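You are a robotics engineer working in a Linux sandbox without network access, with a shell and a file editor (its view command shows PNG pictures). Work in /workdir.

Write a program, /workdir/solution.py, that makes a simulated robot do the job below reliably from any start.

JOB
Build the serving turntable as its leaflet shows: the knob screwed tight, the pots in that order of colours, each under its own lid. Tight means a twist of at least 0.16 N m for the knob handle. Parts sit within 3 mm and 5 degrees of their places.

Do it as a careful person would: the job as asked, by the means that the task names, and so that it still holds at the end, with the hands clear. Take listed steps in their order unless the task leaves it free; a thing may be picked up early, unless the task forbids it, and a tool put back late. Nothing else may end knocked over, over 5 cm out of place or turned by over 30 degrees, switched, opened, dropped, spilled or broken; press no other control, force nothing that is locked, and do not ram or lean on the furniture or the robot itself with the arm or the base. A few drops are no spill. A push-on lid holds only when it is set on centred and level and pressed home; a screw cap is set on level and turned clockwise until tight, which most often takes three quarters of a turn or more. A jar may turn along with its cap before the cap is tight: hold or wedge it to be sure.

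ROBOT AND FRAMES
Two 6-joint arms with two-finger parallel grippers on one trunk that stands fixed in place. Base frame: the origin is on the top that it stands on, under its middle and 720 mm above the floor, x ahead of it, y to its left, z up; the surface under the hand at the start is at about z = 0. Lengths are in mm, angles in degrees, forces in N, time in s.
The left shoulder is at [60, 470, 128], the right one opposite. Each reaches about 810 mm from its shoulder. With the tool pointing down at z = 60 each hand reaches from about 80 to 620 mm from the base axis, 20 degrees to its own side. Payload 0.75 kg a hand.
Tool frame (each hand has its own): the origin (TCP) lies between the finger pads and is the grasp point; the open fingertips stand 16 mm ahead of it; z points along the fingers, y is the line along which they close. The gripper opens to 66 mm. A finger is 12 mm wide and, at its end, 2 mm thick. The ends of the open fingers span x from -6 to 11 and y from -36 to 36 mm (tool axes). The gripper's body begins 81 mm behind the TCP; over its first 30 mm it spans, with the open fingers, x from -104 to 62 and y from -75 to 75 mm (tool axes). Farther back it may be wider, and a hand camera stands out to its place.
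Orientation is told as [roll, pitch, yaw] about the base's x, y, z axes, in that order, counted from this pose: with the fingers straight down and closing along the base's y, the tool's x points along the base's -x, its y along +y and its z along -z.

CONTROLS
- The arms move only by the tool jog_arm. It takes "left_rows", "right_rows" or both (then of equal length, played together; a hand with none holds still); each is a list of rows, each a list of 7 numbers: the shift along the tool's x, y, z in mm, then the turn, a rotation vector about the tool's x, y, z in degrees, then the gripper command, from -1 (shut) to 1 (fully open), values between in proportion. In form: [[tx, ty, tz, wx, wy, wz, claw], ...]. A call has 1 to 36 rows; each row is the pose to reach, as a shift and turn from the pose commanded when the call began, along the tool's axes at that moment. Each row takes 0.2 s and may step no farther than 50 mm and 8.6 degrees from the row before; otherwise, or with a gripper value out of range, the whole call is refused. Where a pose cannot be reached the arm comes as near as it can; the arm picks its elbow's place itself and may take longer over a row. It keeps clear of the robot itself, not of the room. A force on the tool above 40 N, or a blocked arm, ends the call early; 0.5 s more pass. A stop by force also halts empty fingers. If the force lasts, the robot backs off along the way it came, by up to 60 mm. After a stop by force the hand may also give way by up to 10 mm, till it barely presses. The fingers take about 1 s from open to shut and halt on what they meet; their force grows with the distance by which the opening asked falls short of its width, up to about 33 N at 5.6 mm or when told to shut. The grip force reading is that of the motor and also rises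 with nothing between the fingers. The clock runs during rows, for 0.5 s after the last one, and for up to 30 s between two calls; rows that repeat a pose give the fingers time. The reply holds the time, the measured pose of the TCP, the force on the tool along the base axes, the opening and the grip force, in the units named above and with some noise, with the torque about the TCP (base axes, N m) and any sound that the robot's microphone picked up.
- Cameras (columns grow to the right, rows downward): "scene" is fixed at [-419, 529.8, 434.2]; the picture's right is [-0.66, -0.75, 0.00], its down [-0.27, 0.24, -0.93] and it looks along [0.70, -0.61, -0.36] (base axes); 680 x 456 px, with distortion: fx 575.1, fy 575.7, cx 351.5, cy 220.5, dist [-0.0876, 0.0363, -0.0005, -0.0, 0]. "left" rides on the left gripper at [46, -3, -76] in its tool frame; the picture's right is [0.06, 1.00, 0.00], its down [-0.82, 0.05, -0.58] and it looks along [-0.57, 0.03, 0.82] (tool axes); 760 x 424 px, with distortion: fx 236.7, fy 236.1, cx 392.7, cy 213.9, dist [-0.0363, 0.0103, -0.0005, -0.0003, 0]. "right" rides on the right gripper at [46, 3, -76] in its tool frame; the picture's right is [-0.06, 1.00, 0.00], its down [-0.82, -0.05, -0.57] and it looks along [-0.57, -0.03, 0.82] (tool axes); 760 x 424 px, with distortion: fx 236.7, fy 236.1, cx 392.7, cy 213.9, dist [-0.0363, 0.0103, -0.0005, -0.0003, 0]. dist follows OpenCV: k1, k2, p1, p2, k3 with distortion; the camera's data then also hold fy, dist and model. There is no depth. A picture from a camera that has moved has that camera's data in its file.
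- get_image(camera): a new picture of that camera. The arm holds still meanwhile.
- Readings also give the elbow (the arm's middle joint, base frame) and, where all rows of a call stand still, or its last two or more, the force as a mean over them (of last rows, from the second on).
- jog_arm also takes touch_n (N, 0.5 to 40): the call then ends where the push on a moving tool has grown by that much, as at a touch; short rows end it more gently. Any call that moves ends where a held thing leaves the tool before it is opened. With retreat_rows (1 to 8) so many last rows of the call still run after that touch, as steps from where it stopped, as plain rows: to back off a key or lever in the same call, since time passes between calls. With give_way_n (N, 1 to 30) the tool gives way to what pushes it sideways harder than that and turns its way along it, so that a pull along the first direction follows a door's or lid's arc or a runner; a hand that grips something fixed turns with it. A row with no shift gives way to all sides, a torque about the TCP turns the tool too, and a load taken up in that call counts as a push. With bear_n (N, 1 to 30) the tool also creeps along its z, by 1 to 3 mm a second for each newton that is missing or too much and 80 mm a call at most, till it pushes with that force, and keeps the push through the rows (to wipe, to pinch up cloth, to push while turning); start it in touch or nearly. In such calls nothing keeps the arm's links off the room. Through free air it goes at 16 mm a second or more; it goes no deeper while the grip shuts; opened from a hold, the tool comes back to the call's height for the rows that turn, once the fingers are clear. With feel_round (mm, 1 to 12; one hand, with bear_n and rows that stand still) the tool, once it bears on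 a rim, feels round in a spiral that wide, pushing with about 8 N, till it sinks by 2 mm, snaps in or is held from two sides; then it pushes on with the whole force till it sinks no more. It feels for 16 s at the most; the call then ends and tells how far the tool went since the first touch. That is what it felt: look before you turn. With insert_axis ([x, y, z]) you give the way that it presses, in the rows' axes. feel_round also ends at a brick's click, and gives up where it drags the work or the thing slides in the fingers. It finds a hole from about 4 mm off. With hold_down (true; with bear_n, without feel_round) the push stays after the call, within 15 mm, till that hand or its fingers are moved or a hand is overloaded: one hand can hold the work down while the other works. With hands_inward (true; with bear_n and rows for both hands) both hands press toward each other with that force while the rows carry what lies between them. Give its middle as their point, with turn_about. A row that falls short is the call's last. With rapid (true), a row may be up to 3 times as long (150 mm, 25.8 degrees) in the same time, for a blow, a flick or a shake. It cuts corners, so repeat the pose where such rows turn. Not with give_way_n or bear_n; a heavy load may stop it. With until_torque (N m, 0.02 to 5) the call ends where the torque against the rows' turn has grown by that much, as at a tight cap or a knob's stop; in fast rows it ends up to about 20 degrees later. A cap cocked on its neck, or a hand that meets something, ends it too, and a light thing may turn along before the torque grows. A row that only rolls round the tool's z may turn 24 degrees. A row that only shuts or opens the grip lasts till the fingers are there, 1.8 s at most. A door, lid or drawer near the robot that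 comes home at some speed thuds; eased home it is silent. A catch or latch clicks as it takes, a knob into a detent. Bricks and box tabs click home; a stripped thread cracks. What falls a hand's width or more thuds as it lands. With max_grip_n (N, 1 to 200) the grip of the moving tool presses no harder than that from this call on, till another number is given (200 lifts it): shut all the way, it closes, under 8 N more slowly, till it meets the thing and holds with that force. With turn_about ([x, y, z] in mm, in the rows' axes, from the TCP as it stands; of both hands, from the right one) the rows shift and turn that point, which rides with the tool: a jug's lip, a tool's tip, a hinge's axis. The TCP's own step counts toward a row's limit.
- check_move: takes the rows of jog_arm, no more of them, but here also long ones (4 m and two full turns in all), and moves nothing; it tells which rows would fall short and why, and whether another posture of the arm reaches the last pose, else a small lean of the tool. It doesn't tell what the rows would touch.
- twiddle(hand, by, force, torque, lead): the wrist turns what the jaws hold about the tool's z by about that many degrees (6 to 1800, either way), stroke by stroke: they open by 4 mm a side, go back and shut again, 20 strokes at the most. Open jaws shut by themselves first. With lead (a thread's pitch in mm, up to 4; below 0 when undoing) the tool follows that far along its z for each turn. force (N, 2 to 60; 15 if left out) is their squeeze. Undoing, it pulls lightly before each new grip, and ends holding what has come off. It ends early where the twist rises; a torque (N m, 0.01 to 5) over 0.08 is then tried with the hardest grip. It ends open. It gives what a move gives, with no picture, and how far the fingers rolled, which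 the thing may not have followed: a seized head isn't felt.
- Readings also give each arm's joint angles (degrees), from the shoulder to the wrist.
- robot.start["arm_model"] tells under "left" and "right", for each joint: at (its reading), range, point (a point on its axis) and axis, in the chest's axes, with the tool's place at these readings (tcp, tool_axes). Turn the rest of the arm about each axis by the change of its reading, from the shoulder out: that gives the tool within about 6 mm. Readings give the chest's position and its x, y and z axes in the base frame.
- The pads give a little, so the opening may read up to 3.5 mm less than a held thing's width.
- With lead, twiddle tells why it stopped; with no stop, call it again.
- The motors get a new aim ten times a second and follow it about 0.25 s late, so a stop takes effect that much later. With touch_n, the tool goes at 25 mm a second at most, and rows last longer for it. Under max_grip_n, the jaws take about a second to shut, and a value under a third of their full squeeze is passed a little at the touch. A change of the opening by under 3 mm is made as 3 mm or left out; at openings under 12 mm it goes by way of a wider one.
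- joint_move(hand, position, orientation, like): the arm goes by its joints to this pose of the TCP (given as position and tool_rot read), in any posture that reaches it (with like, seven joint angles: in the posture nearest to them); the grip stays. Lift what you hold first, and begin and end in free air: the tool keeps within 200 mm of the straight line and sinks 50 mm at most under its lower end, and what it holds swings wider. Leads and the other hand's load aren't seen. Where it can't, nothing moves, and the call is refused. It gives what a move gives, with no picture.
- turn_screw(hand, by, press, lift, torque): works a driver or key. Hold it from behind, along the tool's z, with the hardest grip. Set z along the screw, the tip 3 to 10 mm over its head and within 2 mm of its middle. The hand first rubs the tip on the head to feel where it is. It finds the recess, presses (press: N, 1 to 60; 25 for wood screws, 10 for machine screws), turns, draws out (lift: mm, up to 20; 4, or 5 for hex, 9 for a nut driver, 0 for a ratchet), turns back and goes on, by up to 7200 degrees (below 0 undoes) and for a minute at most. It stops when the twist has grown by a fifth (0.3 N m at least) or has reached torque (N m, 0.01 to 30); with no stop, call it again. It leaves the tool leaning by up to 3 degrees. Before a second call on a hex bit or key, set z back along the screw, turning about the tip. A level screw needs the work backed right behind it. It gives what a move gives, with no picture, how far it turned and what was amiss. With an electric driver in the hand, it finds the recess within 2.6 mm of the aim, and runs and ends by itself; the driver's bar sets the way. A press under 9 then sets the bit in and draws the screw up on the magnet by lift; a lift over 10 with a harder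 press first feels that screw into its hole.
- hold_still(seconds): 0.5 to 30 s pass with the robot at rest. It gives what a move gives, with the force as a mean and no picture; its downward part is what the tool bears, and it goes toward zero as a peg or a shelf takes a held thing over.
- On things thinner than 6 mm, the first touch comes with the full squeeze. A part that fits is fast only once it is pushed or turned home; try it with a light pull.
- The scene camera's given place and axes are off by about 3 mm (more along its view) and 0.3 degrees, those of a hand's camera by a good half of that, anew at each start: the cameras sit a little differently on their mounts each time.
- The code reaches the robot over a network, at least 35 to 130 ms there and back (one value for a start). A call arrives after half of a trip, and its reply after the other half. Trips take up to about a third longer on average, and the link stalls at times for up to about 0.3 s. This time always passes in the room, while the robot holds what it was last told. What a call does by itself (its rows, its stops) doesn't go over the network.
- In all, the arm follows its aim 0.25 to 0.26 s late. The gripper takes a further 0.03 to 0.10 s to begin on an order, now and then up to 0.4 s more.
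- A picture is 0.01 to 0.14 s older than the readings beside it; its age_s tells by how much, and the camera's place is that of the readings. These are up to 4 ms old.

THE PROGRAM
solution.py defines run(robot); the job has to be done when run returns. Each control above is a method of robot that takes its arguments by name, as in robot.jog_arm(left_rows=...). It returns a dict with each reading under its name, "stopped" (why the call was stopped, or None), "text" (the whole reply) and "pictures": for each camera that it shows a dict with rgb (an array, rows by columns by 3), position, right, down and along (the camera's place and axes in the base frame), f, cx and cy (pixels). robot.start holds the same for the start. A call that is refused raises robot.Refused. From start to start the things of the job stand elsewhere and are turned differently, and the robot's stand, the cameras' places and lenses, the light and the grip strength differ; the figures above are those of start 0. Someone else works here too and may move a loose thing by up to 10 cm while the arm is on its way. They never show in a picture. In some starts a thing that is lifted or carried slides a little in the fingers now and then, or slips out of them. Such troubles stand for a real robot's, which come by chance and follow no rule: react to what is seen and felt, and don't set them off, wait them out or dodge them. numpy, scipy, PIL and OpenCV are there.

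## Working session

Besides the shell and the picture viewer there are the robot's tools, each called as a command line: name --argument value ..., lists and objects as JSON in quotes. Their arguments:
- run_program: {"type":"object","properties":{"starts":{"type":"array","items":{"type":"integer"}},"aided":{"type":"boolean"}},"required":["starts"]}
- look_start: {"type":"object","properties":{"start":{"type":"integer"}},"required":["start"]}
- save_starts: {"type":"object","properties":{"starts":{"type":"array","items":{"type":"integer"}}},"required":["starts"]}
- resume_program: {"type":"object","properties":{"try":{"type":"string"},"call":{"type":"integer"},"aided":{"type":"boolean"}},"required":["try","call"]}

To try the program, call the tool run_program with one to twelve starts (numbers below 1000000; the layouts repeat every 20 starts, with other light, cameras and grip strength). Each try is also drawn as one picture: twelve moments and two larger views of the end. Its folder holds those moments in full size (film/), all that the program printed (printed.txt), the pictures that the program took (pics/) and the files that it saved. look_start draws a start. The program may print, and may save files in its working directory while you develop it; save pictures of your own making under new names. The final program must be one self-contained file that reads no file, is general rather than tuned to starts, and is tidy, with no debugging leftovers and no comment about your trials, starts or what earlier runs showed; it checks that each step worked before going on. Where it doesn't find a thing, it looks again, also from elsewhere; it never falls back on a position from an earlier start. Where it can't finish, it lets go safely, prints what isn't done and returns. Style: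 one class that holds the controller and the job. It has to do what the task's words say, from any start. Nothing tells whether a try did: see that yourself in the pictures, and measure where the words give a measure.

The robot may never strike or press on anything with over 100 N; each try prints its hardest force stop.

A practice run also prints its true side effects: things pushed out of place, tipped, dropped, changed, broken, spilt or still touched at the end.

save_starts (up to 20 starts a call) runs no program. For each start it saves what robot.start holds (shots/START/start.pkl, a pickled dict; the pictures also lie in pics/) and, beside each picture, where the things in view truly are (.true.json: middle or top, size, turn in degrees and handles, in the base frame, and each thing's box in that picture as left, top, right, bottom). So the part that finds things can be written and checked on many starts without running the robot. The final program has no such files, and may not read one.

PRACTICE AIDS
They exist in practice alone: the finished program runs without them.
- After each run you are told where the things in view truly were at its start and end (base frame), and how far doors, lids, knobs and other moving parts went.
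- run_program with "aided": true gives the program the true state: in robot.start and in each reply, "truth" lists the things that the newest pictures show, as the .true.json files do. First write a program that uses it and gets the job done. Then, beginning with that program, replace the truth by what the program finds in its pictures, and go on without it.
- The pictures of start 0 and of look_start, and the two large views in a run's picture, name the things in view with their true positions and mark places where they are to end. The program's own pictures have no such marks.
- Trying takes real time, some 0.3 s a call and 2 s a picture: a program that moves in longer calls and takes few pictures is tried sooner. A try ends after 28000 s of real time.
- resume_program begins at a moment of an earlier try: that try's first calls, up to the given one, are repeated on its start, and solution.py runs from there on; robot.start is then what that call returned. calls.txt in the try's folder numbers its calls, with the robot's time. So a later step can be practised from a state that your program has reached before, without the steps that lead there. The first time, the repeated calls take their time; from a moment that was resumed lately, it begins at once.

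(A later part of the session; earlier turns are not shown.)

View /workdir/view/a.jpg

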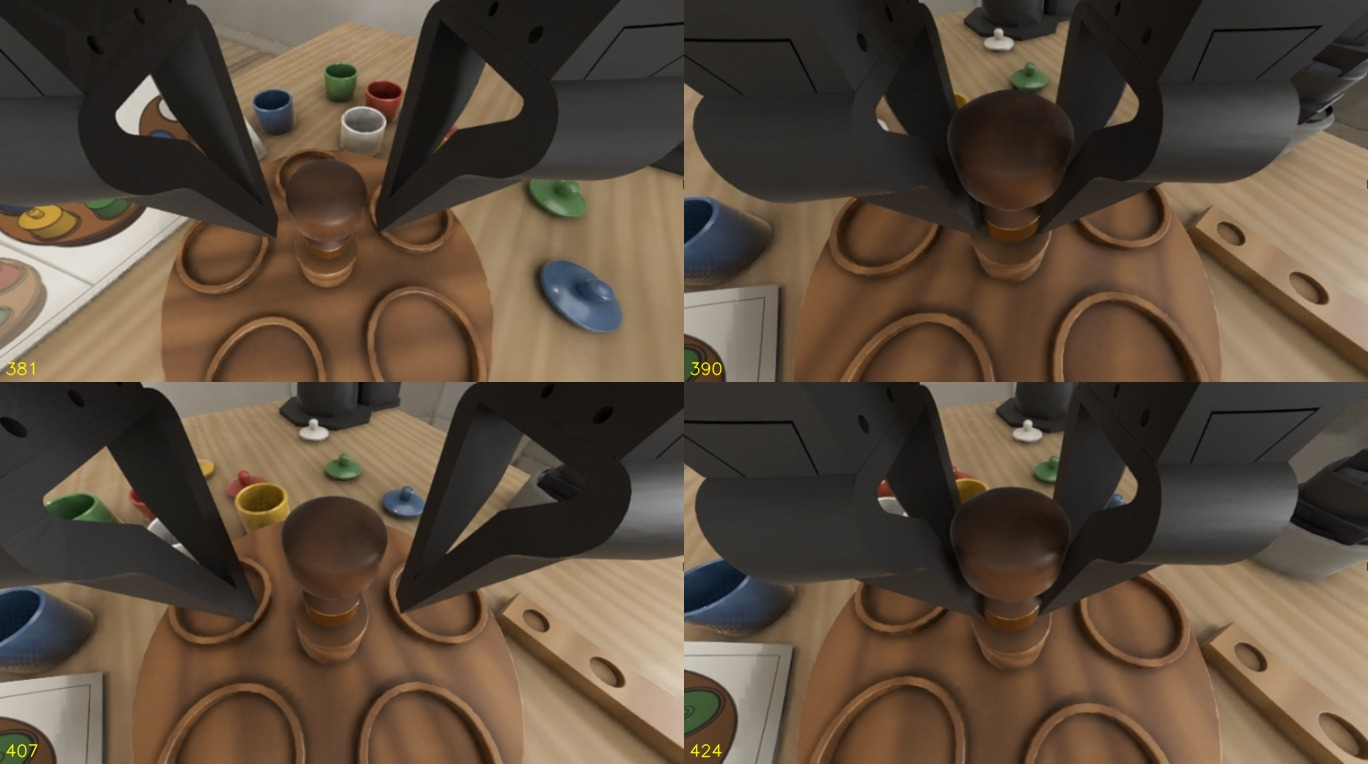

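```bash
cd /workdir; ls; ls dev dev/parts; wc -l dev/parts/*; cat dev/parts/a_geometry.py dev/parts/b_arms.py
```

```text
dev
pics
runs
shots
solution.py
start0
view
dev:
__pycache__
an1.py
an2.py
build.py
errfit.py
errfit2.py
exp1.py
exp2.py
exp3.py
exp4.py
exp5.py
fing.py
fing2.py
fing3.py
geo.py
job.py
kin.py
lab.py
labels.pkl
leaf1.py
leaf_106.pkl
leaf_119.pkl
leaf_203.pkl
leaf_205.pkl
leaf_208.pkl
leaf_209.pkl
leaf_215.pkl
leaf_217.pkl
mont.py
off1.py
off2.py
off3.py
off4.py
off5.py
off6.py
parts
posefit.py
poses_005_0.pkl
poses_005_3.pkl
poses_005_5.pkl
tab.py
views_106.pkl
views_119.pkl
views_203.pkl
views_205.pkl
views_208.pkl
views_209.pkl
views_215.pkl
views_217.pkl
vis0.py
vw.py

dev/parts:
a_geometry.py
b_arms.py
c_pictures.py
d_shapes.py
e_room.py
f_job.py
   96 dev/parts/a_geometry.py
  110 dev/parts/b_arms.py
   89 dev/parts/c_pictures.py
  258 dev/parts/d_shapes.py
  117 dev/parts/e_room.py
  377 dev/parts/f_job.py
 1047 total
"""Builds the serving turntable that the leaflet shows.

Both arms are first calibrated against the turntable's base with their hand cameras. Every part is
then found by its colour and outline, measured again right before it is taken and while it is held,
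set in place, and checked there. Lengths are in mm, angles in degrees, poses are 4 x 4 matrices.
"""
from itertools import permutations, product
from types import SimpleNamespace as Record

import cv2
import numpy as np
from scipy.spatial.transform import Rotation

# ---------------------------------------------------------------- poses

FINGERS_DOWN = np.diag([-1.0, 1.0, -1.0, 1.0])


def motion(six):
    """The poses that shifts and rotation vectors (..., 6) lead to."""
    six = np.asarray(six, float)
    flat = six.reshape(-1, 6)
    poses = np.tile(np.eye(4), (len(flat), 1, 1))
    poses[:, :3, :3] = Rotation.from_rotvec(flat[:, 3:], degrees=True).as_matrix()
    poses[:, :3, 3] = flat[:, :3]
    return poses.reshape(six.shape[:-1] + (4, 4))


def between(start, end):
    """The shifts and rotation vectors from poses to poses, along the first ones' axes."""
    poses = np.linalg.inv(start) @ end
    turns = Rotation.from_matrix(poses[..., :3, :3].reshape(-1, 3, 3)).as_rotvec(degrees=True)
    return np.concatenate([poses[..., :3, 3], turns.reshape(poses.shape[:-2] + (3,))], -1)


def shift(x=0.0, y=0.0, z=0.0):
    return motion([x, y, z, 0, 0, 0])


def turn(x=0.0, y=0.0, z=0.0):
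    return motion([0, 0, 0, x, y, z])


def frame(axes, origin):
    left, _, right = np.linalg.svd(np.transpose(axes))
    pose = shift(*origin)
    pose[:3, :3] = left @ right
    return pose


def apply(pose, points):
    return np.asarray(points, float) @ np.swapaxes(pose[..., :3, :3], -1, -2) + pose[..., None, :3, 3]


def spot(pose, point=(0, 0, 0)):
    return pose[..., :3, :3] @ np.asarray(point, float) + pose[..., :3, 3]


def attitude(heading, lean=0.0):
    """A hand that faces a heading, its fingers leaning that way from straight down."""
    return turn(z=heading) @ turn(y=-lean) @ FINGERS_DOWN


def bearing(vector):
    return np.degrees(np.arctan2(vector[1], vector[0]))


def polar(radius, angle):
    return np.array([radius * np.cos(np.radians(angle)), radius * np.sin(np.radians(angle))])


def wrap(angle, period=360.0):
    return (angle + period / 2) % period - period / 2


def slant(pose):
    return np.degrees(np.arccos(min(1.0, abs(pose[2, 2]))))


def apart(first, second):
    return np.linalg.norm(first[..., :2, 3] - second[..., :2, 3], axis=-1)


def grid(span, step):
    """Level shifts that cover a square."""
    ticks = np.arange(-np.ceil(span / step), np.ceil(span / step) + 1) * step
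    return np.stack(np.meshgrid(ticks, ticks, [0.0]), -1).reshape(-1, 3)


def moved(pose, shifts):
    """Copies of a pose, shifted along the base's axes."""
    poses = np.tile(pose, (len(shifts), 1, 1))
    poses[:, :3, 3] += shifts
    return poses


# ---------------------------------------------------------------- arms

JOINTS = [0, 1, 3, 4, 5, 6]
# How far a joint's aim lies from where it comes to rest, after turning down and after turning up.
LAG = np.array([[-.14, -2.7, -.77, -.05, -.3, -.15], [.14, -.2, .15, .05, .3, .15]])
WRIST = (0, 0, -200)
TIP = 16.0
REACH = 596.0
OPEN = 66.0
# Spread of an arm's errors: joint zeros, place and tilt of its foot, sag, place and tilt of its camera.
ERROR_SPREAD = np.array([1, .7, 1, 2.5, 2.5, 3, 6, 6, 5, .25, .25, .3, .3, .5, .5, .5, .2, .2])


def read_pose(reply, name):
    pose = shift(*reply[name + '_position'])
    pose[:3, :3] = Rotation.from_euler('xyz', reply[name + '_tool_rot'], degrees=True).as_matrix()
    return pose @ FINGERS_DOWN


def camera_pose(picture):
    return frame([picture['right'], picture['down'], picture['along']], picture['position'])


def make_arm(start, name):
    model = start['arm_model'][name]
    chest = frame(start['chest axes'], start['chest position'])
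    points = apply(chest, model['point'])[JOINTS]
    twists = np.zeros((6, 4, 4))
    for twist, axis, point in zip(twists, np.array(model['axis'])[JOINTS] @ chest[:3, :3].T, points):
        twist[:3, :3] = np.cross(np.eye(3), axis / np.linalg.norm(axis))
        twist[:3, 3] = -twist[:3, :3] @ point
    zero = np.array(model['at'])[JOINTS]
    mount = np.linalg.inv(read_pose(start, name)) @ camera_pose(start['pictures'][name])
    return Record(name=name, side=np.sign(points[1, 1]), twists=twists, zero=zero, shoulder=points[1], joints=zero,
                  limits=np.array(model['range'])[JOINTS].T, home=chest @ frame(model['tool_axes'], model['tcp']),
                  given_mount=mount, mount=mount, errors=np.zeros(len(ERROR_SPREAD)), table=None, lag=LAG.copy(),
                  sense=np.ones(6, int), command=None, opening=OPEN, width=OPEN, held=None, grip=None, parked=False)


def reported(arm, joints):
    """The tool poses that the robot reports at these joint angles."""
    angles = np.radians(joints - arm.zero)[..., None, None]
    links = np.eye(4) + np.sin(angles) * arm.twists + (1 - np.cos(angles)) * (arm.twists @ arm.twists)
    pose = arm.home
    for index in range(5, -1, -1):
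        pose = links[..., index, :, :] @ pose
    return pose


def actual(arm, joints, errors=None):
    """The poses that the tool truly has at these joint readings."""
    errors = arm.errors if errors is None else errors
    bent = joints + errors[:6]
    forearm = np.cos(np.radians(joints[..., 1] + joints[..., 2] - 90))
    bent[..., 1] += errors[11] * (np.sin(np.radians(joints[..., 1])) + forearm)
    bent[..., 2] += errors[12] * forearm
    foot = shift(*arm.shoulder) @ motion([*errors[6:11], 0]) @ shift(*-arm.shoulder)
    return foot @ reported(arm, bent)


def true_mount(arm, errors=None):
    errors = arm.errors if errors is None else errors
    return shift(z=TIP) @ motion([*errors[13:18], 0]) @ shift(z=-TIP) @ arm.mount


def solve(model, arm, goal, joints):
    """The joint angles near the given ones at which the model has the tool at the goal."""
    for _ in range(40):
        poses = model(arm, joints + np.vstack([np.zeros(6), 0.01 * np.eye(6)]))
        slopes = between(poses[0], poses[1:]).T / 0.01
        change = np.linalg.solve(slopes.T @ slopes + 1e-5 * np.eye(6), slopes.T @ between(poses[0], goal))
        size = np.abs(change).max()
        joints = joints + change * min(1.0, 10 / (size + 1e-9))
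        if size < 0.003:
            break
    return joints


def posture(arm, goal):
    """The joint angles that truly bring the tool to a pose, or None where there are none."""
    joints = wrap(solve(actual, arm, goal, arm.joints))
    within = (arm.limits[0] + 2 < joints).all() and (joints < arm.limits[1] - 2).all()
    return joints if within and np.abs(between(actual(arm, joints), goal)).max() < 0.1 else None


def leverage(arm, joints):
    """How each joint's lag scales with the weight that it bears in a posture."""
    lever = np.linalg.norm((spot(reported(arm, joints), (0, 0, -170)) - arm.shoulder)[:2])
    return np.array([1, lever / 500, max(0.3, (lever - 306 * np.sin(np.radians(joints[1]))) / 300), 1, 1, 1])


def stretch(arm, poses):
    """The distance from shoulder to wrist that the robot reckons with for these true tool poses."""
    span = np.linalg.norm(spot(poses, WRIST) - arm.shoulder - arm.errors[6:9], axis=-1)
    return span + np.radians(arm.errors[2]) * np.sqrt(np.maximum(606.0 ** 2 - span ** 2, 0)) / 2


def eased(length):
    """The shares of a way at which its rows end, given its length in rows; the first and last go half as far."""
    steps = np.ones(int(np.ceil(length)) + 1 if length > 1 else 1)
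    steps[[0, -1]] = 0.5
    return np.cumsum(steps) / steps.sum()


def line(start, end, pace):
    """Poses on the straight way between two poses, at most a pace apart."""
    way = between(start, end)
    return start @ motion(eased(max(np.linalg.norm(way[:3]), 5 * np.linalg.norm(way[3:])) / pace)[:, None] * way)
```

```bash
cd /workdir; cat dev/parts/c_pictures.py dev/parts/d_shapes.py
```

```text
# ---------------------------------------------------------------- pictures

# One finger in the tool's frame, y counted outward from its pad: its sharp edges near the tip, and a hull.
FINGER_EDGES = np.array([[(8.7, 1, 16), (16.6, 7, -14)], [(8.8, 0, 16), (-1.5, 0, 16)],
                         [(-1.4, 0, 16), (-6.7, 0, -14)]])
FINGER_HULL = np.array([(10.5, 0, 17), (10.5, 3, 17), (-2.5, 0, 17), (-18, 0, -62), (0, 0, -66), (17, 24, -30),
                        (15, 90, -36), (0, 60, -66)])


def make_view(picture, pose):
    """A picture with what is read off it: tones and their grain for edges, shades for colours."""
    rgb = picture['rgb'].astype(np.float32)
    tone = cv2.GaussianBlur(np.log(rgb + 25), (0, 0), 0.7)
    across, down = (cv2.Sobel(tone, cv2.CV_32F, *order) / 8 for order in ((1, 0), (0, 1)))
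    grain = np.dstack([(across ** 2 - down ** 2).sum(2), 2 * (across * down).sum(2)])
    grain = cv2.GaussianBlur(grain / (np.linalg.norm(grain, axis=2, keepdims=True) + 0.003), (0, 0), 1.5)
    shades = np.log(cv2.GaussianBlur(rgb, (0, 0), 1) + 8) @ np.float32([[1, 0, 1 / 3], [-1, -1, 1 / 3], [0, 1, 1 / 3]])
    return Record(pose=pose, picture=picture, tone=tone, grain=grain, shades=shades, lens=np.asarray(picture['dist']),
                  focal=np.array([picture['f'], picture['fy']]), centre=np.array([picture['cx'], picture['cy']]))


def project(view, points):
    local = (points - view.pose[:3, 3]) @ view.pose[:3, :3]
    flat = local[..., :2] / np.maximum(local[..., 2:], 1.0)
    square = np.minimum((flat * flat).sum(-1, keepdims=True), 6.0)
    flat = flat * (1 + square * (view.lens[0] + square * view.lens[1]) + 2 * flat @ view.lens[[3, 2], None])
    return np.clip((flat + square * view.lens[[3, 2]]) * view.focal + view.centre, -5000, 5000)


def sample(image, pixels, blend=True, outside=0.0):
    flat = pixels.reshape(-1, 2).astype(np.float32)
    padded = np.resize(flat, (len(flat) // 256 + 1, 256, 2))
    values = cv2.remap(image, padded, None, cv2.INTER_LINEAR if blend else cv2.INTER_NEAREST,
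                       borderValue=(outside,) * 4)
    return values.reshape((-1,) + image.shape[2:])[:len(flat)].reshape(pixels.shape[:-1] + image.shape[2:])


def paint(image, view, points, value):
    """Fills the picture's hull of the points."""
    ahead = (points - view.pose[:3, 3]) @ view.pose[:3, 2] > 3
    if ahead.sum() > 2:
        cv2.fillConvexPoly(image, cv2.convexHull(project(view, points[ahead]).round().astype(np.int32)), value)


def normals_at(view, points, along, outward):
    """Where contour points lie in the picture, and the contour's outward normals there."""
    pixels = project(view, points)
    normals = (project(view, points + 0.2 * along) - pixels)[..., ::-1] * (1, -1)
    side = np.sign((normals * (project(view, points + 0.2 * outward) - pixels)).sum(-1, keepdims=True))
    return pixels, normals * side / (np.linalg.norm(normals, axis=-1, keepdims=True) + 1e-9)


def find_edges(view, pixels, normals, brighter, window):
    """The nearest strong edge along each normal; brighter is +1 or -1 where the inside is known to be so."""
    steps = np.arange(-window - 1, window + 1.01, 0.5)
    tones = sample(view.tone, pixels[:, None] + steps[:, None] * normals[:, None])
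    slopes = tones[:, 2:] - tones[:, :-2]
    strength = np.where(brighter[:, None] * slopes.sum(2) > 0, 0, np.linalg.norm(slopes, axis=2))
    before, here, after = strength[:, :-2], strength[:, 1:-1], strength[:, 2:]
    merit = ((here >= before) & (here > after)) * np.sqrt(here) * np.exp(-1.4 * (steps[2:-2] / window) ** 2)
    best = np.arange(len(pixels)), merit.argmax(1)
    bend = np.minimum(before[best] - 2 * here[best] + after[best], -1e-6)
    offsets = steps[2:-2][best[1]] + np.clip(0.25 * (before[best] - after[best]) / bend, -0.5, 0.5)
    return pixels + offsets[:, None] * normals, (merit[best] > 0) & (here[best] > 0.055)


def segments(ends, count):
    """Points along straight edges, and the edges' directions there."""
    ends = np.asarray(ends, float)
    way = ends[:, 1:] - ends[:, :1]
    points = ends[:, :1] + np.linspace(0.12, 0.88, count)[:, None] * way
    return points.reshape(-1, 3), np.repeat(way[:, 0] / np.linalg.norm(way, axis=2), count, 0)


def camera_offset(pictures, mount):
    """How far the camera sits from its given place, by where its pictures show the open fingertips."""
    view = make_view(pictures[0], mount)
    grey = cv2.GaussianBlur(np.mean([picture['rgb'] for picture in pictures], (0, 3)).astype(np.float32), (0, 0), 1)
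    points, along = segments(FINGER_EDGES + (0, OPEN / 2, 0), 10)
    outward = np.repeat([(1, 0, 0), (0, -1, 0), (0, -1, 0)], 10, 0)
    points, along, outward = (np.vstack([part, part * (1, -1, 1)]) for part in (points, along, outward))
    grid, best = np.mgrid[-6:7, -6:7, -8:9].reshape(3, -1).T, np.zeros(3)
    for step in (1.0, 0.25, 0.06):
        pixels, normals = normals_at(view, points - (best + step * grid)[:, None], along, outward)
        contrast = sample(grey, pixels + 1.2 * normals) - sample(grey, pixels - 1.2 * normals)
        best = best + step * grid[contrast.sum(1).argmax()]
    return best


# ---------------------------------------------------------------- the parts

RINGS = [polar(75, 60 * index) for index in range(6)]
WELLS = [polar(77.1, 90 + 72 * index) for index in range(5)]
DRAWN_POTS = [0.4 * well for well in WELLS]
BALL_PROFILE = [(10 * np.cos(angle), 10 + 10 * np.sin(angle)) for angle in np.radians(np.arange(-70, 90, 10))]
# The leaflet leans back on its stand; its frame lies in the middle of its drawing "from above".
LEAFLET_SLOPE = shift(z=59) @ turn(y=30) @ frame([(0, -1, 0), (0, 0, 1), (-1, 0, 0)], (0, 0, 0))
LEAFLET_CORNERS = np.array([(60, -69, 0), (60, 232, 0), (-360, 232, 0), (-360, -69, 0)])


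def outline(profile, brighter=0, centre=(0, 0)):
    """Samples of the contour of a convex turned solid; a profile of one (radius, height) is a plain circle."""
    profile = np.array(profile, float)
    count = int(np.clip(1.3 * profile[:, 0].max(), 24, 80))
    outward = np.c_[polar(1, np.arange(count) * 360 / count).T, np.zeros(count)]
    return (np.tile(centre, (count, 1)), np.tile(np.resize(profile, (16, 2)), (count, 1, 1)),
            np.cross((0, 0, 1), outward), outward, np.full(count, brighter))


def circle(radius, height, count=12):
    return np.c_[polar(radius, np.arange(count) * 360 / count).T, np.full(count, height)]


def gather(outlines):
    centres, profiles, along, outward, brighter = (np.concatenate(column) for column in zip(*outlines))
    profiles = profiles if np.ptp(profiles[:, 2:] - profiles[:, :-2]) else profiles[:, :2]
    return Record(centres=centres, profiles=profiles, along=along, outward=outward, brighter=brighter)


def make_shape(rims, skin, around, solids, pattern=(), period=0):
    """What a kind of part looks like.

    Rims are the outlines round its axis and pattern the others, which repeat with the period. Skin are points that
    have its colour, around are points that have not, and solids are cylinders (radius, foot, top) that enclose it.
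    """
    return Record(rims=gather(rims), edges=gather([*rims, *pattern]), skin=np.vstack(skin), around=around,
                  solids=solids, period=period, top=max([top for _, _, top in solids], default=0))


SHAPES = {
    'base': make_shape(
        [outline([(100, 1), (100, 20)], -1)], [circle(45, 20), circle(94, 20)], circle(112, 0),
        [(100, 0, 20), (6, 20, 99)],
        [outline([(radius, 30)], sign, ring) for ring in RINGS for radius, sign in ((14.55, 1), (10.3, -1))], 60),
    'platter': make_shape(
        [outline([(115, 1), (115, 8.2)]), outline([(6.5, 44)], -1), outline([(18.9, 44)])],
        [circle(50, 8), circle(108, 8)], circle(127, 0), [(115, 0, 18), (19, 18, 44)],
        [outline([(radius, 17.7)], sign, well) for well in WELLS for radius, sign in ((32.9, 1), (29, -1))], 72),
    'pot': make_shape([outline([(28, 42)]), outline([(24, 42)], -1)], [circle(26, 42)], circle(36, 42), [(28, 0, 42)]),
    'lid': make_shape([outline([(28, 9)])], [circle(23, 11), circle(14, 14, 6)], circle(36, 9),
                      [(28, 0, 15), (9, 15, 31)]),
    'knob': make_shape([outline([(13, 28), (16, 35), (16, 46), (12, 51)], -1)], [circle(10, 46, 8), circle(0, 50, 1)],
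                       circle(28, 46), [(16, 0, 54)]),
    'ball': make_shape([outline(BALL_PROFILE)], [circle(5, 15, 6), circle(0, 15, 1)], circle(18, 8), [(10, 0, 20)]),
    'leaflet': make_shape([outline([(46, 0)], -1)], [circle(16, 0), circle(43, 0)], circle(52, 0), [],
                          [outline([(11, 0)], 0, pot) for pot in DRAWN_POTS], 72),
}
# Colours against the table's, on a log scale: red over green, blue over green, brightness; middle and spread.
COLOURS = {
    'red': ((.43, .09, -.35), (.13, .07, .35)), 'green': ((-.35, -.1, -.26), (.11, .1, .35)),
    'yellow': ((.04, -.42, -.07), (.06, .13, .35)), 'blue': ((-.31, .42, -.25), (.1, .1, .35)),
    'white': ((-.12, .19, .3), (.05, .06, .25)), 'steel': ((-.14, .22, .2), (.06, .07, .35)),
    'dark brown': ((.08, .07, -.62), (.06, .09, .22)), 'brown': ((.16, -.04, -.45), (.055, .08, .25)),
    'printed brown': ((.2, -.1, -.4), (.12, .15, .35)),
}
POT_COLOURS = ('red', 'green', 'yellow', 'blue', 'white')


def make_thing(kind, colour, height=0.0):
    """A part that lies loose at a height, or that sits at a seat in the frame of a host."""
    rest = LEAFLET_SLOPE if kind == 'leaflet' else shift(z=height)
    return Record(kind=kind, colour=colour, shape=SHAPES[kind], rest=rest, pose=None, sure=False, stay=None,
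                  host=None, seat=None, name=f'{colour} {kind}' if colour in POT_COLOURS else kind)


def contour(edges, poses, eye):
    """The points of outlines, in their own frame, that an eye sees as edges."""
    eye = np.einsum('...ji,...j->...i', poses[..., :3, :3], eye - poses[..., :3, 3])[..., None, :]
    ahead = ((eye[..., :2] - edges.centres) * edges.outward[:, :2]).sum(-1)
    steep = (edges.profiles[..., 0] - ahead[..., None]) / np.maximum(eye[..., 2:] - edges.profiles[..., 1], 1)
    corner = edges.profiles[np.arange(len(edges.centres)), steep.argmax(-1)]
    return np.concatenate([edges.centres + corner[..., :1] * edges.outward[:, :2], corner[..., 1:]], -1)


def show(view, edges, poses):
    """Outlines at these poses: own points, pixels, normals, and which of them are in sight."""
    local = contour(edges, poses, spot(view.pose))
    axes = np.swapaxes(poses[..., :3, :3], -1, -2)
    points = apply(poses, local)
    pixels, normals = normals_at(view, points, edges.along @ axes, edges.outward @ axes)
    return local, pixels, normals, in_sight(view, points, pixels)


def in_sight(view, points, pixels):
    return sample(view.cover, pixels, False, 1000) < points[..., 2] + 3


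def cover_up(view, things):
    """Notes for each pixel the height of the fingers or of the given things that it shows."""
    hulls = [apply(thing.pose, np.vstack([circle(radius, foot, 24), circle(radius, top, 24)]))
             for thing in things for radius, foot, top in thing.shape.solids]
    hulls += [apply(thing.pose, LEAFLET_CORNERS) for thing in things if thing.kind == 'leaflet']
    cover = np.full(view.tone.shape[:2], -100, np.float32)
    for hull in sorted(hulls, key=lambda points: points[:, 2].max()):
        paint(cover, view, hull, float(hull[:, 2].max()))
    for side in (1, -1):
        paint(cover, view, apply(view.tool, (FINGER_HULL + (0, view.width / 2, 0)) * (1, side, 1)), 1000)
    cover[[0, -1]] = cover[:, [0, -1]] = 1000
    view.cover = cv2.dilate(cover, np.ones((5, 5), np.uint8))


def fit(view, edges, start, spread, windows):
    """Fits outlines to the picture's edges, leaning toward the starting pose by its spread."""
    pose, growth = start, 0.0
    nudges = motion(0.02 * np.eye(6))
    stiffness = np.diag(np.append(spread, 0.25) ** -2.0)
    for window in windows:
        local, pixels, normals, seen = show(view, edges, pose)
        marks, found = find_edges(view, pixels, normals, edges.brighter, window)
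        misses = ((marks - pixels) * normals).sum(1) - growth
        slopes = ((project(view, apply(pose @ nudges, local)) - pixels) * normals).sum(2).T / 0.02
        slopes = np.c_[slopes, np.ones(len(slopes))]
        pull, change = stiffness @ np.append(between(pose, start), -growth), np.zeros(7)
        for _ in range(6):
            weighted = slopes.T * (seen & found) / (0.16 + ((misses - slopes @ change) * 1.6 / window) ** 2)
            change = np.linalg.solve(weighted @ slopes + stiffness, weighted @ misses + pull)
        pose, growth = pose @ motion(change[:6]), growth + change[6]
    close = seen & found & (np.abs(misses - slopes @ change) < 0.6 + 0.15 * np.median(np.hypot(*slopes.T[:2])))
    # What the edges alone tell of the pose, as a root of its weight and the offset that goes with it.
    weight, lean = weighted @ slopes, weighted @ (misses - slopes @ change)
    share = weight[:6, 6] / (weight[6, 6] + stiffness[6, 6])
    lean = lean[:6] - share * (lean[6] - stiffness[6, 6] * growth)
    doubt = np.linalg.inv(weight[:6, :6] - np.outer(share, weight[6, :6]) + 1e-4 * np.eye(6))
    root = np.linalg.inv(np.linalg.cholesky(doubt + np.diag([.3, .3, .3, .08, .08, .08]) ** 2))
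    return Record(pose=pose, seen=seen.mean(), support=close.sum() / (seen.sum() + 2 + 0.02 * len(seen)), root=root,
                  offset=root @ doubt @ lean, relative=np.linalg.inv(view.pose) @ pose)


def edge_score(view, edges, poses):
    """How well the picture's edges run along the outlines, for each of many poses."""
    _, pixels, normals, seen = show(view, edges, poses)
    wanted = np.stack([normals[..., 0] ** 2 - normals[..., 1] ** 2, 2 * normals.prod(-1)], -1)
    scores = (sample(view.grain, pixels) * wanted).sum(-1) * seen
    return scores.sum(-1) / (seen.sum(-1) + 0.25 * scores.shape[-1])


def likeness(view, colour, points):
    """What share of the points that are in sight has the colour."""
    pixels = project(view, points)
    seen = in_sight(view, points, pixels)
    middle, spread = COLOURS[colour]
    distance = (((sample(view.shades, pixels) - view.table - middle) / spread) ** 2).sum(-1)
    return (seen / (1 + (distance / 6) ** 2)).sum(-1) / (seen.sum(-1) + 0.1 * seen.shape[-1])


def table_shade(view, earlier):
    """The table's shade in a picture. Its colour is known after the first; its brightness goes with the exposure."""
    cover_up(view, [])
    points = grid(300, 10) + (*view.pose[:2, 3], 0)
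    pixels = project(view, points)
    shades = sample(view.shades, pixels)[in_sight(view, points, pixels) & (abs(points[:, 0] - 280) < 190)]
    if earlier is None:
        return np.median(shades[shades[:, 2] > np.percentile(shades[:, 2], 30)], 0)
    bare = shades[(np.abs(shades - earlier) < (0.035, 0.045, 0.7)).all(1)]
    return np.append(earlier[:2], np.median(bare[:, 2])) if len(bare) > 30 else earlier


def find(view, thing, expected, span, spread):
    """The best fit of a thing within a span of an expected pose, or None where the picture doesn't show it there."""
    shape = thing.shape

    def colour_score(shifts):
        inside, outside = (likeness(view, thing.colour, apply(expected, points) + shifts[:, None])
                           for points in (shape.skin, shape.around))
        return inside * (1 - 0.6 * outside)

    step = max(0.6, (view.pose[2, 3] - expected[2, 3] - shape.skin[0, 2]) / 130, span / 250)
    shifts = grid(max(span - step, 0), 3 * step)
    shifts = shifts[on_table(spot(expected) + shifts)]
    scores = colour_score(shifts)
    best = np.argsort(-scores)[:160]
    shifts = (shifts[best[scores[best] > 0.2], None] + grid(step, step)).reshape(-1, 3)
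    if not len(shifts):
        return None
    scores = colour_score(shifts) * edge_score(view, shape.rims, moved(expected, shifts))
    results = []
    while scores.max() > 0.04 and len(results) < 4:
        chosen = shifts[scores.argmax()]
        scores[np.linalg.norm(shifts - chosen, axis=1) < 5 * step] = 0
        pose = shift(*chosen) @ expected
        if shape.period:
            pose = fit(view, shape.rims, pose, (*spread[:5], 0.01), (10, 6, 4) if spread[2] > 3 else (4,)).pose
            poses = pose @ motion(np.outer(np.arange(-shape.period / 2, shape.period / 2), np.eye(6)[5]))
            turned = between(pose, poses[edge_score(view, shape.edges, poses).argmax()])[5]
            pose = (pose if spread[2] > 3 else shift(*(spot(pose) - spot(expected))[:2]) @ expected) @ turn(z=turned)
        result = fit(view, shape.edges, pose, spread, (5, 3, 2, 2))
        result.likeness = colour_score(spot(result.pose)[None] - spot(expected))[0]
        results.append(result)
        if result.support > 0.7 and result.likeness > 0.6:
            break
    results = [result for result in results if result.seen > 0.15 and result.support > 0.5 and result.likeness > 0.35]
    return max(results, key=lambda result: result.support * result.likeness, default=None)


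def on_table(points):
    return (abs(points[:, 0] - 330) < 400) & (abs(points[:, 1]) < 680)


def read_colours(view, leaflet):
    """The colours of the pots in the leaflet's drawing, counter-clockwise, or None where they aren't plain."""
    rings = [apply(leaflet.pose, circle(7.5, 0) + (*pot, 0)) for pot in DRAWN_POTS]
    if not all(in_sight(view, ring, project(view, ring)).all() for ring in rings):
        return None
    shades = np.array([np.median(sample(view.shades, project(view, ring)), 0) - view.table for ring in rings])
    misses = {order: np.linalg.norm((shades - [COLOURS[colour][0] for colour in order])[:, :2], axis=1).max()
              for order in permutations(POT_COLOURS)}
    first, second = sorted(misses, key=misses.get)[:2]
    return first if misses[first] < 0.7 * misses[second] else None


def calibrate(arms, sightings, stays):
    """Adjusts the arms' errors and the things' places so that all sightings agree, and tells how well they do.

    A stay is a level pose at which a thing has stood untouched; a sighting refers to one of them.
    """
    count, size = len(sightings), len(ERROR_SPREAD)
    hand, stay, joints, relative, root, offset = (np.array([getattr(sighting, name) for sighting in sightings])
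                                                  for name in ('hand', 'stay', 'joints', 'relative', 'root', 'offset'))

    def misfit(errors, places):
        cameras = np.empty((count, 4, 4))
        for index, arm in enumerate(arms):
            cameras[hand == index] = actual(arm, joints[hand == index], errors[index]) @ true_mount(arm, errors[index])
        return np.einsum('nij,nj->ni', root, between(cameras @ relative, places[stay])) - offset

    errors, places = np.array([arm.errors for arm in arms]), np.array(stays)
    stiffness = np.concatenate([ERROR_SPREAD ** -2.0] * 2 + [np.full(3 * len(stays), 1e-3)])
    level, rows = [0, 1, 5], np.arange(count)
    for scale in (30, 10, 4, 3):
        misses, slopes = misfit(errors, places), np.zeros((count, 6, len(stiffness)))
        for index, nudge in enumerate(0.01 * np.eye(size)):
            slopes[rows, :, hand * size + index] = (misfit(errors + nudge, places) - misses) / 0.01
        for index, nudge in enumerate(motion(0.01 * np.eye(6)[level])):
            slopes[rows, :, 2 * size + 3 * stay + index] = (misfit(errors, places @ nudge) - misses) / 0.01
        weights = np.repeat(1 / (1 + (misses ** 2).sum(1) / scale ** 2), 6)
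        slopes = slopes.reshape(6 * count, -1)
        pull = stiffness * np.concatenate([errors.ravel(), np.zeros(3 * len(stays))])
        change = -np.linalg.solve(slopes.T * weights @ slopes + np.diag(stiffness),
                                  slopes.T * weights @ misses.ravel() + pull)
        errors = errors + change[:2 * size].reshape(2, size)
        places = places @ motion(change[2 * size:].reshape(-1, 3) @ np.eye(6)[level])
    for arm, values in zip(arms, errors):
        arm.errors = values
    stays[:] = places
    return np.linalg.norm(misses, axis=1)
```

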